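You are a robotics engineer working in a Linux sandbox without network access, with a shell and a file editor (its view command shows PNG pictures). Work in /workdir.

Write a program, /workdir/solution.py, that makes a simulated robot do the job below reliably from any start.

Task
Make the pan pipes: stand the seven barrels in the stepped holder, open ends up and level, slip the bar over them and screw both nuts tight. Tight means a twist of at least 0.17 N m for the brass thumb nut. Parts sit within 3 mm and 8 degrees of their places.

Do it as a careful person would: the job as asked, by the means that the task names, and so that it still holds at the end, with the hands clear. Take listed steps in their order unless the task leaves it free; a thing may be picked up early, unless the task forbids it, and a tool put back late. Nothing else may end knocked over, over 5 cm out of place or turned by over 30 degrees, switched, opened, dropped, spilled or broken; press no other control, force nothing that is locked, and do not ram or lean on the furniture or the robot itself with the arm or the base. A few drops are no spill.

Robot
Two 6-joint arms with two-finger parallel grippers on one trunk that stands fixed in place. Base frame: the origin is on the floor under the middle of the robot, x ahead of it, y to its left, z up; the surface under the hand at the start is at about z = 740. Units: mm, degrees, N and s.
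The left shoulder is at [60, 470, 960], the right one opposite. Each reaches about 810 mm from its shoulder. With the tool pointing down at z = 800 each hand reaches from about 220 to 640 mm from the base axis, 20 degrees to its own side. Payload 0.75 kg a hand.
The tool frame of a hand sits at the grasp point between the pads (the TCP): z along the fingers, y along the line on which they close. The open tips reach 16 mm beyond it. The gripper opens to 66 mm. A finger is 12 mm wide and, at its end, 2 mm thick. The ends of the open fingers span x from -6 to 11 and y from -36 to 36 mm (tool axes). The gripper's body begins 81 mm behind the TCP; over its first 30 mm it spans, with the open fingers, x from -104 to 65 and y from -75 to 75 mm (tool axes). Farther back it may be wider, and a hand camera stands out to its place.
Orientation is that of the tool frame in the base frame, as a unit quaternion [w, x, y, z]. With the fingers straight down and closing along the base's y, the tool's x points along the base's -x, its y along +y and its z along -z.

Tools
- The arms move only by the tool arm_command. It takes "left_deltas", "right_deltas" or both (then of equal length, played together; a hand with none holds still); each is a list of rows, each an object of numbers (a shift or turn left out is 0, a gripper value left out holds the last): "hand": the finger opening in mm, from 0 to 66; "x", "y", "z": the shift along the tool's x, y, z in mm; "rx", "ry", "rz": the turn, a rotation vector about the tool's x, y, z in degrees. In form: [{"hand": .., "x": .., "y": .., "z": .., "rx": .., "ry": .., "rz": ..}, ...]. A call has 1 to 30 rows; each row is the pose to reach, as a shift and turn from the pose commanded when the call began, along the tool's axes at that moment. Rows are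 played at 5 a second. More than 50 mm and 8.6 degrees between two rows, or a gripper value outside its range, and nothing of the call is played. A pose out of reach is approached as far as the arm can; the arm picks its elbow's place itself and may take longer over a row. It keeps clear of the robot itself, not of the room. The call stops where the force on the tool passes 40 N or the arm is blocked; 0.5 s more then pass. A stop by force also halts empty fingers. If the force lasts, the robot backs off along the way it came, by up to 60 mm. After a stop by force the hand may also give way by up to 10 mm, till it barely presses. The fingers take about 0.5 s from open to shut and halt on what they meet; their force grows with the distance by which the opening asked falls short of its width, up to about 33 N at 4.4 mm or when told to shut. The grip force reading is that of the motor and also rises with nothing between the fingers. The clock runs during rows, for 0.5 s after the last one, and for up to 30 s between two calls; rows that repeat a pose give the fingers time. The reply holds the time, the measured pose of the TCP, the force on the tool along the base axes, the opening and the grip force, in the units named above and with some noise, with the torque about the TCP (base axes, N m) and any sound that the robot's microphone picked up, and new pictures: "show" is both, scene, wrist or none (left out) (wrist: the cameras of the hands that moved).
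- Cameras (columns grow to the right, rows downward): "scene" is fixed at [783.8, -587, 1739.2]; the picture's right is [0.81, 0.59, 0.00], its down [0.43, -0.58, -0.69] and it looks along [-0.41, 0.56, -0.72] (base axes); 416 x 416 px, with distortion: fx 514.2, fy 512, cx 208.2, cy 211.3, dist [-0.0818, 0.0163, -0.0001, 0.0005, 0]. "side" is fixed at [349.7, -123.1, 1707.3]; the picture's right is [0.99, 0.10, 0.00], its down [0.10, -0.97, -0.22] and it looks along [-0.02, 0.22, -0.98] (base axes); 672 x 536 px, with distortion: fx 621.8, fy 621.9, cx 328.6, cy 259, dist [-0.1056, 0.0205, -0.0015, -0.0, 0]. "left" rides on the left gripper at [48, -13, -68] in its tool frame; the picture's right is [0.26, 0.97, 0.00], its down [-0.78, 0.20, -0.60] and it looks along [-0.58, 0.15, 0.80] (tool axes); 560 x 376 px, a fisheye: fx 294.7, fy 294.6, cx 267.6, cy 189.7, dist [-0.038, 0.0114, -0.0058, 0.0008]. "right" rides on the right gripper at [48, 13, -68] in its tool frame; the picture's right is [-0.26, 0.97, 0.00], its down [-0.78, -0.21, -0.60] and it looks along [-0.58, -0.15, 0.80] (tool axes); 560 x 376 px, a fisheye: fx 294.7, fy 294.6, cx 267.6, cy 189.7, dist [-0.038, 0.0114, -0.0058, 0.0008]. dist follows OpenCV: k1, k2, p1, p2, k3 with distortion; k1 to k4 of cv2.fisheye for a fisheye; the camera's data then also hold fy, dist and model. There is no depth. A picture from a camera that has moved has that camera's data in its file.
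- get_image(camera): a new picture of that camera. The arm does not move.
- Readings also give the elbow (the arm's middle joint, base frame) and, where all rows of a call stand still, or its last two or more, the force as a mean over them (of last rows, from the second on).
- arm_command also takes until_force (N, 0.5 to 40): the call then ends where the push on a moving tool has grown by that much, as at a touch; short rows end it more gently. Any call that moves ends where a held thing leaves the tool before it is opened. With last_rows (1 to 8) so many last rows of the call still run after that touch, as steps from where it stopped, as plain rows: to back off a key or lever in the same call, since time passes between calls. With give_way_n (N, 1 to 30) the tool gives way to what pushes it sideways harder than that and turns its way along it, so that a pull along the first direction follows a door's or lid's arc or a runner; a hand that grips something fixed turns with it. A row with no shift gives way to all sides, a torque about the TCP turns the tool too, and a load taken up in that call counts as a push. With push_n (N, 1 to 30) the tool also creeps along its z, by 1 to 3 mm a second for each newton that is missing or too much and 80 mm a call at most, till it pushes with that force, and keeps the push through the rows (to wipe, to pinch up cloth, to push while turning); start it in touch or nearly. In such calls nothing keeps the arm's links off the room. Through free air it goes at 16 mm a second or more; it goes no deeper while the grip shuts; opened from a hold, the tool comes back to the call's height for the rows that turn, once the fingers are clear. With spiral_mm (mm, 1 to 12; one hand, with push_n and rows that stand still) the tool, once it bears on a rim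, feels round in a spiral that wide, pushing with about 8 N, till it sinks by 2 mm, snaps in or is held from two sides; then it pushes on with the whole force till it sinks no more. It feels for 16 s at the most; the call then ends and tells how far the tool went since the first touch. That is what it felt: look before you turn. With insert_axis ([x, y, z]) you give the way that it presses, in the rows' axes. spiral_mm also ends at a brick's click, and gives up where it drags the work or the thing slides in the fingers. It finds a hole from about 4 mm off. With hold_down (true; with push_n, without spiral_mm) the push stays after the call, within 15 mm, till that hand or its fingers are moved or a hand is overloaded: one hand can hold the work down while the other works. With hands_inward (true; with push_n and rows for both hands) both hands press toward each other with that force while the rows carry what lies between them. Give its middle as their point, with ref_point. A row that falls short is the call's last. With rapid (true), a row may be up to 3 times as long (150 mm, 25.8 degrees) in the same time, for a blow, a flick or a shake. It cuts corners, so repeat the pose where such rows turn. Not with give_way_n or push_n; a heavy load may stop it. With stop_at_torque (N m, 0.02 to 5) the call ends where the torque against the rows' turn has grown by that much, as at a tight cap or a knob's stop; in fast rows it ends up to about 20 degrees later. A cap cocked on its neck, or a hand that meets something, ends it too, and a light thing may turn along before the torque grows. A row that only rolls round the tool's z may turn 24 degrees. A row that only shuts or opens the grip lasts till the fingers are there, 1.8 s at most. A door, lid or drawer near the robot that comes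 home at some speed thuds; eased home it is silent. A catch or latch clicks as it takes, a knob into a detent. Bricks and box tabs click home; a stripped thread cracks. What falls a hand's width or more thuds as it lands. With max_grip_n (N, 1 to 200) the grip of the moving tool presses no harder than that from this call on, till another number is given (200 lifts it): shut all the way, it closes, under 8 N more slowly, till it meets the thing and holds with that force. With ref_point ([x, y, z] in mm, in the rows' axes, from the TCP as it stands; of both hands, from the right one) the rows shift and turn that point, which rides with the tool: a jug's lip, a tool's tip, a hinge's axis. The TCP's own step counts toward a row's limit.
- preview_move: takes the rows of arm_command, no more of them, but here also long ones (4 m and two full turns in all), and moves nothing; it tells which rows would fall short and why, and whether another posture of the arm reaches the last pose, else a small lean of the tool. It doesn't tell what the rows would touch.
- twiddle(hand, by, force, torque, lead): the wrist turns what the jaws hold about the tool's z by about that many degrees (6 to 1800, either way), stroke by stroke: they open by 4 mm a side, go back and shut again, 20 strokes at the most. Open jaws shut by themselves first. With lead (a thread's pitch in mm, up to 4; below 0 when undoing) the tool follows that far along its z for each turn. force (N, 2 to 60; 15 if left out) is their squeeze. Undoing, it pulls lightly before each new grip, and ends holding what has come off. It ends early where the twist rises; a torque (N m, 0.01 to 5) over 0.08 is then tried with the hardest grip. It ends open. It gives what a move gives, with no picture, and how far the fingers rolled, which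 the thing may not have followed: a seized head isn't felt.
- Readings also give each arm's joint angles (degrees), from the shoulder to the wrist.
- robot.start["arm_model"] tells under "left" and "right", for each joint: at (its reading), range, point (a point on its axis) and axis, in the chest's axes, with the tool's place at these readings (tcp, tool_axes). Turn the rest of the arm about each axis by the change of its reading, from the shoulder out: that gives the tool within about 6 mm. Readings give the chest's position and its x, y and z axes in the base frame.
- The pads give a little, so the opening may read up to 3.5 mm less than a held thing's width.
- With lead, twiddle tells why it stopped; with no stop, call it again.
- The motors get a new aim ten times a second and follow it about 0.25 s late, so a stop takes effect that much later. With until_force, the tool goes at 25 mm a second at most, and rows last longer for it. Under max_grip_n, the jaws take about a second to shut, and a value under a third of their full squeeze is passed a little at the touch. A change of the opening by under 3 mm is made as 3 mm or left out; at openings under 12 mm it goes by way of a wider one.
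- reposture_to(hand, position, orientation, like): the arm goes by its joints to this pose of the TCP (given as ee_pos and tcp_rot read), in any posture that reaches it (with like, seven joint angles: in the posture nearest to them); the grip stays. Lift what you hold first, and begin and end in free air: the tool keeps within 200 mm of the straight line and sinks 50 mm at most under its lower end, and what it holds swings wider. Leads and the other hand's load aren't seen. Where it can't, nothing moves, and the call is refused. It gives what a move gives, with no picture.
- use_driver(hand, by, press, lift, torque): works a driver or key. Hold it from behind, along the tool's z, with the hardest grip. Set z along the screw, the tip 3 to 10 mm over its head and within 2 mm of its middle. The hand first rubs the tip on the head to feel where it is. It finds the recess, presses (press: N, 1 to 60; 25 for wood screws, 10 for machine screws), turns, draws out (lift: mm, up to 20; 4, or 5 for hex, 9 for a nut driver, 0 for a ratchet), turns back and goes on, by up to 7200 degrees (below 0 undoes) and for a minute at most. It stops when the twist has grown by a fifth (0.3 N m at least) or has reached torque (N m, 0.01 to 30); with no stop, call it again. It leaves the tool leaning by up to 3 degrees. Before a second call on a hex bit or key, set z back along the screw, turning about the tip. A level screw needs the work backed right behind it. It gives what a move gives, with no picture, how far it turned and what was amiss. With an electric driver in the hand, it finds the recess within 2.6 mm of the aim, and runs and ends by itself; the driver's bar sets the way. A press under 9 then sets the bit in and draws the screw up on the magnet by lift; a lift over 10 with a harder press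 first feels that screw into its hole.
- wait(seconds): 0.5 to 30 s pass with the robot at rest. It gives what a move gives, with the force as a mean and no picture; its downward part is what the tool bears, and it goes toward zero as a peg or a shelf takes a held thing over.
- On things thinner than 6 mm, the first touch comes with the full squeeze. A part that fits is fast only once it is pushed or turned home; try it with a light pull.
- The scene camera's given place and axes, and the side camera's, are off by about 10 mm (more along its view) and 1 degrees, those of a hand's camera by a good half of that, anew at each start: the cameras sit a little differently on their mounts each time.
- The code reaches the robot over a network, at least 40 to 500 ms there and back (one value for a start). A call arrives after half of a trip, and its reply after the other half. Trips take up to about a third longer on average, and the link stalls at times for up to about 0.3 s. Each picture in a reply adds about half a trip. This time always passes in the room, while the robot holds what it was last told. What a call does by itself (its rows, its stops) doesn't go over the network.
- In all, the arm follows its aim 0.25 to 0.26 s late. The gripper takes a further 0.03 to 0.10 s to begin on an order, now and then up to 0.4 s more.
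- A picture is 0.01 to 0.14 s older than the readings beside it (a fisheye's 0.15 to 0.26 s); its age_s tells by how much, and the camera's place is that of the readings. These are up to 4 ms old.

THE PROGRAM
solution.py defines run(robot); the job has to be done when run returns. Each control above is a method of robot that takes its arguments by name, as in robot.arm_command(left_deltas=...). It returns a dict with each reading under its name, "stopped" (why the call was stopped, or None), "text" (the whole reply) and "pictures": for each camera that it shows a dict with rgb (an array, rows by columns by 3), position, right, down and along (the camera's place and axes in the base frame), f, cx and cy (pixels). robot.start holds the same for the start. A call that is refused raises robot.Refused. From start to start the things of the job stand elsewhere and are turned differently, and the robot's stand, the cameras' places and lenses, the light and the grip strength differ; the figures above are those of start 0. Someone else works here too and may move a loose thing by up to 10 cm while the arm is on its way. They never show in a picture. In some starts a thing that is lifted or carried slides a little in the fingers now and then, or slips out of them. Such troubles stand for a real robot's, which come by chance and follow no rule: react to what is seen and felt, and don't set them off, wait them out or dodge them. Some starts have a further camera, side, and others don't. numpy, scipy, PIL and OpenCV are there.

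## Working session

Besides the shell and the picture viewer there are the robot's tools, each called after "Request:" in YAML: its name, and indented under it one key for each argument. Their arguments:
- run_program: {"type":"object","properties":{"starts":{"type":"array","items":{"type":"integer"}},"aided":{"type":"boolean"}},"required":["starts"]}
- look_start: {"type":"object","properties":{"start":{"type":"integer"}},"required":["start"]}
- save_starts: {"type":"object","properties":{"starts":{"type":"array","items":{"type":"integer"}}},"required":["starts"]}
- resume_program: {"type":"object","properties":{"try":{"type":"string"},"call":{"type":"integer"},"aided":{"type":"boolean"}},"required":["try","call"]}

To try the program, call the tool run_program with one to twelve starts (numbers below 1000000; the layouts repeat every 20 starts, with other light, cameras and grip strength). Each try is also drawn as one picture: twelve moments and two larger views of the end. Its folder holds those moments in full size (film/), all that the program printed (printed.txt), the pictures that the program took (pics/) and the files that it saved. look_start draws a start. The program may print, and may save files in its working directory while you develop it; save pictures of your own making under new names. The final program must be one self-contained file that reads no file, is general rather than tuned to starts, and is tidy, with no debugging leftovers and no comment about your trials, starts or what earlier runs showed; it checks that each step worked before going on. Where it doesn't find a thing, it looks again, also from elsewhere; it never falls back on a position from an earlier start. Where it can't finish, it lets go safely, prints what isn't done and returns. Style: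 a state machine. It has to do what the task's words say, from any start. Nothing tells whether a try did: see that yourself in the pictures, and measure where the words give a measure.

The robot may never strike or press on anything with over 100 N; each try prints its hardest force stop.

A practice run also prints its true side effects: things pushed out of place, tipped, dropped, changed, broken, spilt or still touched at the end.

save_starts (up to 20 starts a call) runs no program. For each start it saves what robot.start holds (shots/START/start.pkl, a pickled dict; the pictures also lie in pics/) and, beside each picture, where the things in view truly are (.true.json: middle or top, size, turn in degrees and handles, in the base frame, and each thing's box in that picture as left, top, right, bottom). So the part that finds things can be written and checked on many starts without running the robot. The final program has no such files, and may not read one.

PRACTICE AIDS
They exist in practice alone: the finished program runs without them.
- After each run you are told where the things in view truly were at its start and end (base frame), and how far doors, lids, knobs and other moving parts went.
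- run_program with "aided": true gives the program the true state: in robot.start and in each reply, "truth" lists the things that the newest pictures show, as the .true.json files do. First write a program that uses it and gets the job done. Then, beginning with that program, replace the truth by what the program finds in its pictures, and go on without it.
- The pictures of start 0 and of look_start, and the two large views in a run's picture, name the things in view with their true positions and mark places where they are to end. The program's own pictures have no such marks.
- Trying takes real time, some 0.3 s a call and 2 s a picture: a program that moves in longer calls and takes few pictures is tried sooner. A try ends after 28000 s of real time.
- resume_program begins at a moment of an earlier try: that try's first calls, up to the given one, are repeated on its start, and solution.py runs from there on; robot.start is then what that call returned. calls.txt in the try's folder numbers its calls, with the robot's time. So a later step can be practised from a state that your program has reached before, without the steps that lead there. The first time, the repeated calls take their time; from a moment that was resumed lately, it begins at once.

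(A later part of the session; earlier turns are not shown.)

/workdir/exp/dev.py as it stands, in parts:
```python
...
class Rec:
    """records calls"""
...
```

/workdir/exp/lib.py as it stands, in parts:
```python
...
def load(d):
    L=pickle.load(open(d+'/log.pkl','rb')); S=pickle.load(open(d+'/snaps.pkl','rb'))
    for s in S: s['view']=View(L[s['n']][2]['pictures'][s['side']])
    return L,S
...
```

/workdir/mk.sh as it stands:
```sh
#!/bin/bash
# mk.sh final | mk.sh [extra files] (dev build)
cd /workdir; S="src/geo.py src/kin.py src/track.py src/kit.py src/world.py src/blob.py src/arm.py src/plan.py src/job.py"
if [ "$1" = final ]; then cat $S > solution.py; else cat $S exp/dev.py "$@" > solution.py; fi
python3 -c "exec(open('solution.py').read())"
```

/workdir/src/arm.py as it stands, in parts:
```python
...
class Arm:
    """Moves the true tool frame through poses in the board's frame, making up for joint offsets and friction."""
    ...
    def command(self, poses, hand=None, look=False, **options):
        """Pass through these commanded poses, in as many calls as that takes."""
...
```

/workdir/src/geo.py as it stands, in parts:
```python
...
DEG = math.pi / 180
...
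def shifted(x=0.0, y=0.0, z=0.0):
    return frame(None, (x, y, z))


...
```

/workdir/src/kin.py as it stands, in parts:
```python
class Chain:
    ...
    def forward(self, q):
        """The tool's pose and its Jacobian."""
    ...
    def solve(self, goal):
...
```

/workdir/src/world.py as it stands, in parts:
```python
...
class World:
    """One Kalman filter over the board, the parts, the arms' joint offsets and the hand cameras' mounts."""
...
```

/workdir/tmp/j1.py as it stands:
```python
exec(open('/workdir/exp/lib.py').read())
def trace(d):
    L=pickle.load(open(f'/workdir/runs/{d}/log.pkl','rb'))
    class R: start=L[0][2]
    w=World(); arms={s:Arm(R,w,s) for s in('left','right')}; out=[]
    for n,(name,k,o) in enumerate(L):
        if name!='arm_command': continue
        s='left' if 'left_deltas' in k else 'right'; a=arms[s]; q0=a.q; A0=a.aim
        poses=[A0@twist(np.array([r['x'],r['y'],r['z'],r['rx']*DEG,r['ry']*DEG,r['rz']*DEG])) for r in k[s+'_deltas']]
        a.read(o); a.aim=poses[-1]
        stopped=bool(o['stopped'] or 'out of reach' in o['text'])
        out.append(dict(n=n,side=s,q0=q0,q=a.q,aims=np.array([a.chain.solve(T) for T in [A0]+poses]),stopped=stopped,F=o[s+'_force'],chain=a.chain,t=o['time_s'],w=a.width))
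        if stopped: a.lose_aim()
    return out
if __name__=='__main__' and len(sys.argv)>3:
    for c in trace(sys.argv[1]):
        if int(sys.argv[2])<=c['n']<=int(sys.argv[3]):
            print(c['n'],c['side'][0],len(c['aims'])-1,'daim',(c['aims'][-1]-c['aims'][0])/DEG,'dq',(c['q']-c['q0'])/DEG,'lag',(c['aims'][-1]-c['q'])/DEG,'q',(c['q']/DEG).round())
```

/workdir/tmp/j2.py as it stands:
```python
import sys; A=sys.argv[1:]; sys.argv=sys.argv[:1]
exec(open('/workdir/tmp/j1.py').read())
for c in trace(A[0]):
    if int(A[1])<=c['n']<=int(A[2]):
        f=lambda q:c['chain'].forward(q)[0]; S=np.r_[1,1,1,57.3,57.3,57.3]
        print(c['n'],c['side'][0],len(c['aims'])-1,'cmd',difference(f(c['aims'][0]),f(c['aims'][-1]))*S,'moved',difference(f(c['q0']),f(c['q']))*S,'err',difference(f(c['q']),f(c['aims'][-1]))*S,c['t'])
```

```bash
cd /workdir && python3 tmp/j2.py 019_start3 109 138; python3 - <<'E'
import pickle
L=pickle.load(open('/workdir/runs/019_start3/log.pkl','rb'))
for n in (111,118,124,137): print(n,L[n][1]); print(L[n][2]['text']); print()
E
```

```text
109 l 8 cmd [ -1.47   0.92 109.07   0.1   -0.06   0.15] moved [ -0.15   0.62 107.55   0.11  -0.13   0.32] err [ 0.41 -1.03  9.81 -0.5  -1.13 -0.01] 321.8
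110 l 21 cmd [ -18.16 -219.21  -11.37   -0.19   -0.02   30.85] moved [ -14.47 -218.21    0.09   -0.06   -1.32   30.65] err [-3.28 -2.03 -1.65 -0.32 -0.02  0.19] 326.8
111 l 6 cmd [ -4.15   1.58 -43.53  -0.85  -0.4   -0.29] moved [ -4.91   1.9  -53.45  -0.26  -0.29   0.02] err [-2.51 -2.35  8.27 -0.91 -0.13 -0.12] 328.8
112 l 5 cmd [ 6.87  1.97 -9.93 -0.37  0.37 -0.88] moved [ 3.09 -1.89  1.3  -0.86 -0.29 -1.18] err [ 1.26  1.51 -2.97 -0.41  0.55  0.18] 330.9
113 l 12 cmd [ -1.68  -0.71 -11.67  -0.     0.    -0.  ] moved [ 1.84 -1.62 -9.82 -0.42 -0.31  0.01] err [-2.26  2.43 -4.82  0.01  0.86  0.17] 334.5
114 l 9 cmd [-5.16  0.55 -6.91 -0.    0.   -0.  ] moved [ -2.96   3.12 -11.44   0.42   0.38   0.07] err [-4.46 -0.14 -0.29 -0.42  0.48  0.1 ] 337.0
115 l 12 cmd [  0.06   0.06 -11.05  -0.     0.    -0.  ] moved [-0.25 -0.1  -6.62 -0.33 -0.29  0.06] err [-4.15  0.02 -4.72 -0.08  0.76  0.05] 340.2
116 l 6 cmd [  2.58  -3.83 103.88  -2.05  -1.61  -0.23] moved [-0.12 -0.93 85.95 -0.51 -0.24 -0.  ] err [-1.45 -2.88 13.2  -1.62 -0.61 -0.19] 342.2
117 l 3 cmd [  2.98   0.17 -18.85   2.28   1.77   1.11] moved [ 1.45 -2.42 -3.97  1.05  1.03  0.43] err [ 0.09 -0.29 -1.67 -0.39  0.11  0.51] 343.6
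118 l 6 cmd [ -1.02   5.3  -52.72   0.45   0.14   0.1 ] moved [  0.23   0.78 -50.18  -0.13  -0.31   0.21] err [-1.16  4.22 -4.21  0.19  0.56  0.4 ] 345.5
119 l 7 cmd [  0.58   2.15 -12.93   0.39   0.3   -0.55] moved [ -0.32   2.55 -12.73   0.36   0.22  -0.09] err [-0.26  3.82 -4.41  0.22  0.64 -0.07] 348.1
120 l 5 cmd [-2.09 -3.47 -2.83 -0.   -0.   -0.  ] moved [ 0.15  0.32 -4.67  0.2   0.12  0.01] err [-2.5   0.04 -2.58  0.02  0.52 -0.07] 350.2
121 l 5 cmd [-0.24 -2.56 -3.14 -0.    0.   -0.  ] moved [-0.25 -0.07 -5.45  0.39  0.27  0.11] err [-2.49 -2.45 -0.27 -0.37  0.25 -0.18] 352.0
122 l 9 cmd [ 0.05  0.04 -8.11 -0.    0.   -0.  ] moved [ 1.75 -2.52 -1.99 -0.59 -0.43  0.08] err [-4.19  0.11 -6.39  0.21  0.68 -0.26] 354.6
123 l 6 cmd [ 1.61 -2.11 91.41 -1.24 -1.06 -0.12] moved [ 0.27 -1.17 75.84 -0.06 -0.11 -0.25] err [-2.85 -0.82  9.18 -0.97 -0.26 -0.13] 356.7
124 l 3 cmd [-2.62  3.69 -1.38  0.06  0.17  0.26] moved [-1.99  2.19 -3.34  0.24  0.21 -0.01] err [-3.48  0.68 11.14 -1.15 -0.3   0.14] 358.1
125 l 6 cmd [  0.63   0.78 -60.07   0.96   0.85   0.12] moved [  1.03  -1.14 -44.13  -0.45  -0.19  -0.03] err [-3.89  2.6  -4.8   0.26  0.74  0.29] 360.1
126 l 9 cmd [ -1.07   1.21 -14.05   0.15  -0.16  -0.09] moved [ -1.98   2.8  -16.62   0.25   0.14  -0.02] err [-2.97  1.02 -2.23  0.16  0.43  0.22] 363.1
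127 l 7 cmd [ 6.47  0.7  -2.5   0.    0.   -0.  ] moved [ 1.58  0.53 -3.71  0.34  0.29 -0.05] err [ 1.92  1.19 -1.02 -0.18  0.14  0.27] 365.6
128 l 6 cmd [ 1.54 -3.29 -3.76 -0.    0.   -0.  ] moved [ 2.82 -2.83 -4.7  -0.01 -0.01 -0.03] err [ 0.64  0.73 -0.07 -0.18  0.15  0.3 ] 367.6
129 l 9 cmd [ 0.05  0.05 -8.58 -0.    0.   -0.  ] moved [ 2.34 -2.16 -1.57 -0.63 -0.52  0.05] err [-1.65  2.94 -7.08  0.45  0.67  0.24] 370.2
130 l 6 cmd [ 1.95 -2.86 89.46 -1.29 -1.04  0.37] moved [ 0.79 -0.42 78.03 -0.07 -0.3   0.62] err [-0.48  0.49  4.35 -0.78 -0.08 -0.01] 372.1
131 l 3 cmd [-10.08   2.56  -1.11  -0.07   0.18  -1.62] moved [-5.83  2.67 -7.51  0.17  0.57 -1.18] err [-4.73  0.38 10.75 -1.03 -0.44 -0.45] 373.6
132 l 6 cmd [ -0.02   1.53 -59.88   1.4    0.61   0.58] moved [  0.02   0.44 -45.8    0.08  -0.33   0.08] err [-4.77  1.47 -3.32  0.29  0.49  0.05] 375.6
133 l 8 cmd [ -0.11   0.72 -12.32  -0.39   0.     0.45] moved [ -1.28   1.06 -11.87  -0.1    0.12   0.18] err [-3.59  1.14 -3.78 -0.    0.37  0.32] 378.3
134 l 7 cmd [-1.33 -2.59 -5.62 -0.    0.   -0.  ] moved [ 0.18 -0.58 -5.07  0.08 -0.    0.02] err [-5.11 -0.88 -4.33 -0.08  0.38  0.3 ] 380.9
135 l 6 cmd [-0.45 -1.25 -5.54 -0.    0.   -0.  ] moved [-0.46 -2.22 -4.42 -0.21 -0.1   0.1 ] err [-5.09  0.09 -5.45  0.13  0.47  0.2 ] 382.8
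136 l 10 cmd [ 0.06  0.05 -9.28 -0.    0.   -0.  ] moved [ 0.3  -0.25 -9.11  0.12 -0.1  -0.13] err [-5.33  0.39 -5.61  0.01  0.58  0.33] 385.6
137 l 10 cmd [ 0.06  0.05 -9.28 -0.    0.   -0.  ] moved [ -0.42   0.53 -10.17  -0.12   0.01   0.06] err [-4.86 -0.09 -4.72  0.13  0.57  0.28] 388.4
138 l 11 cmd [ 0.06  0.05 -9.28 -0.    0.   -0.  ] moved [ 0.05 -0.21 -9.47  0.1   0.11  0.04] err [-4.85  0.18 -4.53  0.03  0.46  0.24] 391.4
111 {'left_deltas': [{'x': -1.4660107371341837, 'y': 2.043804430147759, 'z': 1.867826057917, 'rx': 0.7041206770618278, 'ry': 0.8962502810961847, 'rz': 0.0587561400775608}, {'x': -1.0813064401998105, 'y': 2.7417583368544456, 'z': 13.611754364516287, 'rx': 0.769263918405955, 'ry': 1.0495311841629544, 'rz': 0.1273019382430201}, {'x': -0.6766308481747956, 'y': 3.4280290506354163, 'z': 25.336156016389168, 'rx': 0.8334406111741696, 'ry': 1.203582525744731, 'rz': 0.1943161923411421}, {'x': -0.4907540715805965, 'y': 4.457266626112869, 'z': 43.5247539255123, 'rx': 0.44363907563139415, 'ry': 0.8290860353287246, 'rz': 0.2711921304744895}, {'x': -0.4907540715805965, 'y': 4.457266626112869, 'z': 43.5247539255123, 'rx': 0.44363907563139426, 'ry': 0.8290860353287246, 'rz': 0.27119213047448937}, {'x': -0.4907540715805965, 'y': 4.457266626112869, 'z': 43.5247539255123, 'rx': 0.44363907563139426, 'ry': 0.8290860353287246, 'rz': 0.27119213047448937}], 'show': 'wrist'}
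time_s: 328.8
left_ee_pos: [391.7, 53.9, 908.3]
left_tcp_rot: [0.011, -0.69, 0.724, 0.004]
left_force: [5.6, -7.8, -0.4]
left_mean force: [6.2, -7.67, 0.04]
left_moment: [0.04, 0.06, 0.01]
left_grip_width: 10.5
left_grip_force: 25.0
left_joint angles: [51.9, 39.7, 0.0, 58.9, -1.3, 81.9, 139.4]
left_elbow: [206.0, 283.0, 1153.1]
right_ee_pos: [354.8, -470.5, 1059.5]
right_tcp_rot: [0.009, 0.017, 1.0, 0.003]
right_force: [1.9, 1.5, -0.4]
right_mean force: [1.64, 0.51, 0.24]
right_moment: [-0.04, -0.01, -0.05]
right_grip_width: 20.5
right_grip_force: 0.0
right_joint angles: [-0.3, -12.8, 0.0, 104.1, 0.3, 87.8, 1.6]
right_elbow: [51.0, -469.9, 1266.0]
left joints allow a turn about the tool's z of: [310.0, -30.0]
chest position: [0.0, -0.2, 959.9]
chest axes: [[1.0, 0.0, 0.0], [0.0, 1.0, 0.0], [0.0, 0.0, 1.0]]

118 {'left_deltas': [{'x': -2.3280059466860052, 'y': 1.2261682475477755, 'z': 3.1034052336607374, 'rx': 0.6335891715449041, 'ry': 0.6549659955558528, 'rz': -0.008769604034843668}, {'x': -2.9677414508502835, 'y': 1.03732280956541, 'z': 13.984700661784132, 'rx': 0.7710880233871752, 'ry': 0.7461070524089227, 'rz': -0.03048754508710453}, {'x': -3.7264341126094536, 'y': 0.9986238028577077, 'z': 30.10544422298608, 'rx': 0.5352661164978133, 'ry': 0.4149961008221306, 'rz': -0.062321114524510335}, {'x': -5.047252922566017, 'y': 1.511335864167961, 'z': 52.730883040811136, 'rx': -0.16578946609117262, 'ry': -0.44148083535695687, 'rz': -0.10161862319372257}, {'x': -5.047252922566017, 'y': 1.511335864167961, 'z': 52.730883040811136, 'rx': -0.16578946609117243, 'ry': -0.4414808353569566, 'rz': -0.10161862319372236}, {'x': -5.047252922566017, 'y': 1.511335864167961, 'z': 52.730883040811136, 'rx': -0.16578946609117243, 'ry': -0.4414808353569566, 'rz': -0.10161862319372236}], 'show': 'wrist'}
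time_s: 345.5
left_ee_pos: [394.9, 50.9, 913.5]
left_tcp_rot: [0.007, -0.688, 0.726, -0.002]
left_force: [-0.1, -0.8, 2.3]
left_mean force: [0.44, -0.89, 1.92]
left_moment: [0.01, 0.1, -0.04]
left_grip_width: 10.5
left_grip_force: 25.1
left_joint angles: [51.7, 40.1, 0.0, 57.2, -0.8, 82.6, 138.6]
left_elbow: [207.9, 283.3, 1151.1]
right_ee_pos: [354.4, -470.7, 1059.8]
right_tcp_rot: [0.009, 0.017, 1.0, 0.003]
right_force: [0.8, -0.3, 0.3]
right_mean force: [0.77, 0.14, -0.15]
right_moment: [-0.03, -0.05, -0.08]
right_grip_width: 20.5
right_grip_force: 0.1
right_joint angles: [-0.4, -12.9, 0.0, 104.1, 0.3, 87.8, 1.6]
right_elbow: [51.0, -469.9, 1266.0]
left joints allow a turn about the tool's z of: [310.0, -30.0]
chest position: [0.0, -0.2, 959.9]
chest axes: [[1.0, 0.0, 0.0], [0.0, 1.0, 0.0], [0.0, 0.0, 1.0]]

124 {'left_deltas': [{'x': -2.2047903830048625, 'y': 1.8917422833570754, 'z': 0.7927300543760794, 'rx': -0.1710193027796722, 'ry': -0.1556011879123803, 'rz': -0.06117012131505253}, {'x': -3.0198703982494806, 'y': 2.470356368896603, 'z': 1.145187346837588, 'rx': -0.15662458106755708, 'ry': -0.06479881890244467, 'rz': -0.19359032512719984}, {'x': -3.5365053548186722, 'y': 2.8574220666403107, 'z': 1.3244768846369652, 'rx': -0.17569833078972608, 'ry': -0.04896851024206058, 'rz': -0.26001472658186575}], 'show': 'none'}
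time_s: 358.1
left_ee_pos: [394.5, 52.1, 961.1]
left_tcp_rot: [0.009, -0.687, 0.727, 0.003]
left_force: [7.9, -9.1, 0.6]
left_moment: [0.04, 0.08, -0.04]
left_grip_width: 10.5
left_grip_force: 24.9
left_joint angles: [51.6, 39.6, 0.0, 48.9, -0.9, 92.0, 138.3]
left_elbow: [207.1, 284.0, 1153.0]
right_ee_pos: [354.1, -470.8, 1060.0]
right_tcp_rot: [0.009, 0.017, 1.0, 0.003]
right_force: [0.8, 0.5, 1.0]
right_moment: [0.0, 0.0, 0.0]
right_grip_width: 20.5
right_grip_force: 0.0
right_joint angles: [-0.4, -13.0, 0.0, 104.2, 0.4, 87.8, 1.6]
right_elbow: [51.0, -469.9, 1266.0]
left joints allow a turn about the tool's z of: [310.0, -30.0]
chest position: [0.0, -0.2, 959.9]
chest axes: [[1.0, 0.0, 0.0], [0.0, 1.0, 0.0], [0.0, 0.0, 1.0]]

137 {'left_deltas': [{'x': 0.004333149206658504, 'y': -0.0016922185229759634, 'z': 0.9279339878153223, 'rx': 0.0, 'ry': 0.0, 'rz': 0.0}, {'x': 0.008666298413317008, 'y': -0.0033844370458950834, 'z': 1.8558679756306447, 'rx': 0.0, 'ry': 0.0, 'rz': 0.0}, {'x': 0.012999447619975513, 'y': -0.00507665556892789, 'z': 2.7838019634458533, 'rx': 0.0, 'ry': 0.0, 'rz': 0.0}, {'x': 0.017332596826634017, 'y': -0.006768874091903854, 'z': 3.7117359512611756, 'rx': 0.0, 'ry': 0.0, 'rz': 0.0}, {'x': 0.021665746033306732, 'y': -0.00846109261493666, 'z': 4.639669939076612, 'rx': 0.0, 'ry': 0.0, 'rz': 0.0}, {'x': 0.025998895239951025, 'y': -0.01015331113785578, 'z': 5.567603926891934, 'rx': 0.0, 'ry': 0.0, 'rz': 0.0}, {'x': 0.03033204444662374, 'y': -0.0118455296607749, 'z': 6.495537914707256, 'rx': 0.0, 'ry': 0.0, 'rz': 0.0}, {'x': 0.034665193653268034, 'y': -0.013537748183807707, 'z': 7.423471902522465, 'rx': 0.0, 'ry': 0.0, 'rz': 0.0}, {'x': 0.03899834285994075, 'y': -0.015229966706840514, 'z': 8.351405890337787, 'rx': 0.0, 'ry': 0.0, 'rz': 0.0}, {'x': 0.04333149206658504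, 'y': -0.016922185229759634, 'z': 9.27933987815311, 'rx': 0.0, 'ry': 0.0, 'rz': 0.0}], 'show': 'none'}
time_s: 388.4
left_ee_pos: [393.7, 50.5, 874.5]
left_tcp_rot: [0.008, -0.684, 0.729, -0.002]
left_force: [2.3, -0.8, 2.3]
left_moment: [0.04, 0.0, -0.07]
left_grip_width: 10.5
left_grip_force: 25.7
left_joint angles: [51.8, 41.6, 0.0, 62.0, -0.9, 76.2, 138.5]
left_elbow: [210.9, 278.1, 1144.9]
right_ee_pos: [353.9, -470.9, 1060.3]
right_tcp_rot: [0.01, 0.017, 1.0, 0.003]
right_force: [0.1, -1.1, 0.6]
right_moment: [0.03, -0.01, 0.0]
right_grip_width: 20.5
right_grip_force: 0.1
right_joint angles: [-0.4, -13.1, 0.0, 104.2, 0.4, 87.8, 1.5]
right_elbow: [50.1, -470.0, 1266.0]
left joints allow a turn about the tool's z of: [310.0, -30.0]
chest position: [0.0, -0.2, 959.9]
chest axes: [[1.0, 0.0, 0.0], [0.0, 1.0, 0.0], [0.0, 0.0, 1.0]]
```

```bash
cd /workdir && cat > exp/f1.py <<'E'

def run(robot):
    robot=Rec(robot); w=World(); a=Arm(robot,w,'left'); out=[]
    def go(q,tag,rows=1):
        a.command([a.chain.forward(q)[0]]*rows); out.append(dict(tag=tag,aim=q.copy(),q=a.q.copy(),raw=np.array(robot.log[-1][2]['left_joint angles']),t=robot.t))
    try:
        print('crook',a.chain.crook/DEG,a.chain.upper,a.chain.fore,a.chain.wrist)
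        q=np.radians([52,36,55,-1,88,138.]); q0=a.q
        a.command([a.chain.forward(q0+(q-q0)*k/20)[0] for k in range(1,21)]); go(q,'start',3)
        for k in range(4): go(q,'still')
        for j,st in ((4,.1),(2,.15),(1,.15),(0,.08),(3,.1)):
            for sgn in (1,-1,1):
                for k in range(14):
                    q=q.copy(); q[j]+=sgn*st*DEG; go(q,f'j{j+1}')
        T=a.aim
        for k in range(30):
            T=shifted(z=-.7)@T; go(a.chain.solve(T),'down')
    except Exception: print(traceback.format_exc())
    pickle.dump(out,open('stairs.pkl','wb')); pickle.dump(robot.log,open('log.pkl','wb'))
E
./mk.sh exp/f1.py
```

```text
(no output)
```

Request:
run_program:
  starts: [3]

```text
start 3: the program ran to its end; ended at 242 s after 246 calls; force stops 0; side effects: none; picture: runs/020_start3/film.png
truly, at the start (base frame, mm): red felt pen barrel middle [408.0, 205.0, 806.0], turned -90.0 degrees; orange felt pen barrel middle [348.0, -145.0, 800.0], turned -90.0 degrees; yellow felt pen barrel middle [408.0, -115.0, 794.0], turned -90.0 degrees; green felt pen barrel middle [408.0, 265.0, 792.0], turned -90.0 degrees; blue felt pen barrel middle [288.0, 175.0, 788.0], turned -90.0 degrees; purple felt pen barrel middle [348.0, 235.0, 784.0], turned -90.0 degrees; pink felt pen barrel middle [408.0, -175.0, 780.0], turned -90.0 degrees; slotted brown bar middle [298.0, 25.0, 763.0], turned -90.0 degrees; brass thumb nut middle [300.0, 236.0, 758.0], turned -54.0 degrees; brass thumb nut middle [285.0, -249.0, 747.0], turned 85.0 degrees; stepped pipe holder middle [393.0, 45.0, 806.0], turned -90.0 degrees; pan pipes kit board middle [348.0, 45.0, 758.0], turned -90.0 degrees
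truly, at the end (base frame, mm): red felt pen barrel middle [408.0, 205.0, 806.0], turned -90.0 degrees; orange felt pen barrel middle [348.0, -145.0, 800.0], turned -90.0 degrees; yellow felt pen barrel middle [408.0, -115.0, 794.0], turned -90.0 degrees; green felt pen barrel middle [408.0, 265.0, 792.0], turned -90.0 degrees; blue felt pen barrel middle [288.0, 175.0, 788.0], turned -90.0 degrees; purple felt pen barrel middle [348.0, 235.0, 784.0], turned -90.0 degrees; pink felt pen barrel middle [408.0, -175.0, 780.0], turned -90.0 degrees; slotted brown bar middle [298.0, 25.0, 763.0], turned -90.0 degrees; brass thumb nut middle [300.0, 236.0, 758.0], turned -54.0 degrees; brass thumb nut middle [285.0, -249.0, 747.0], turned 85.0 degrees; stepped pipe holder middle [393.0, 45.0, 806.0], turned -90.0 degrees; pan pipes kit board middle [348.0, 45.0, 758.0], turned -90.0 degrees
crook 11.2311045883336 305.9045929697689 299.90378457098535 [  -0.1    0.  -199.7]
```

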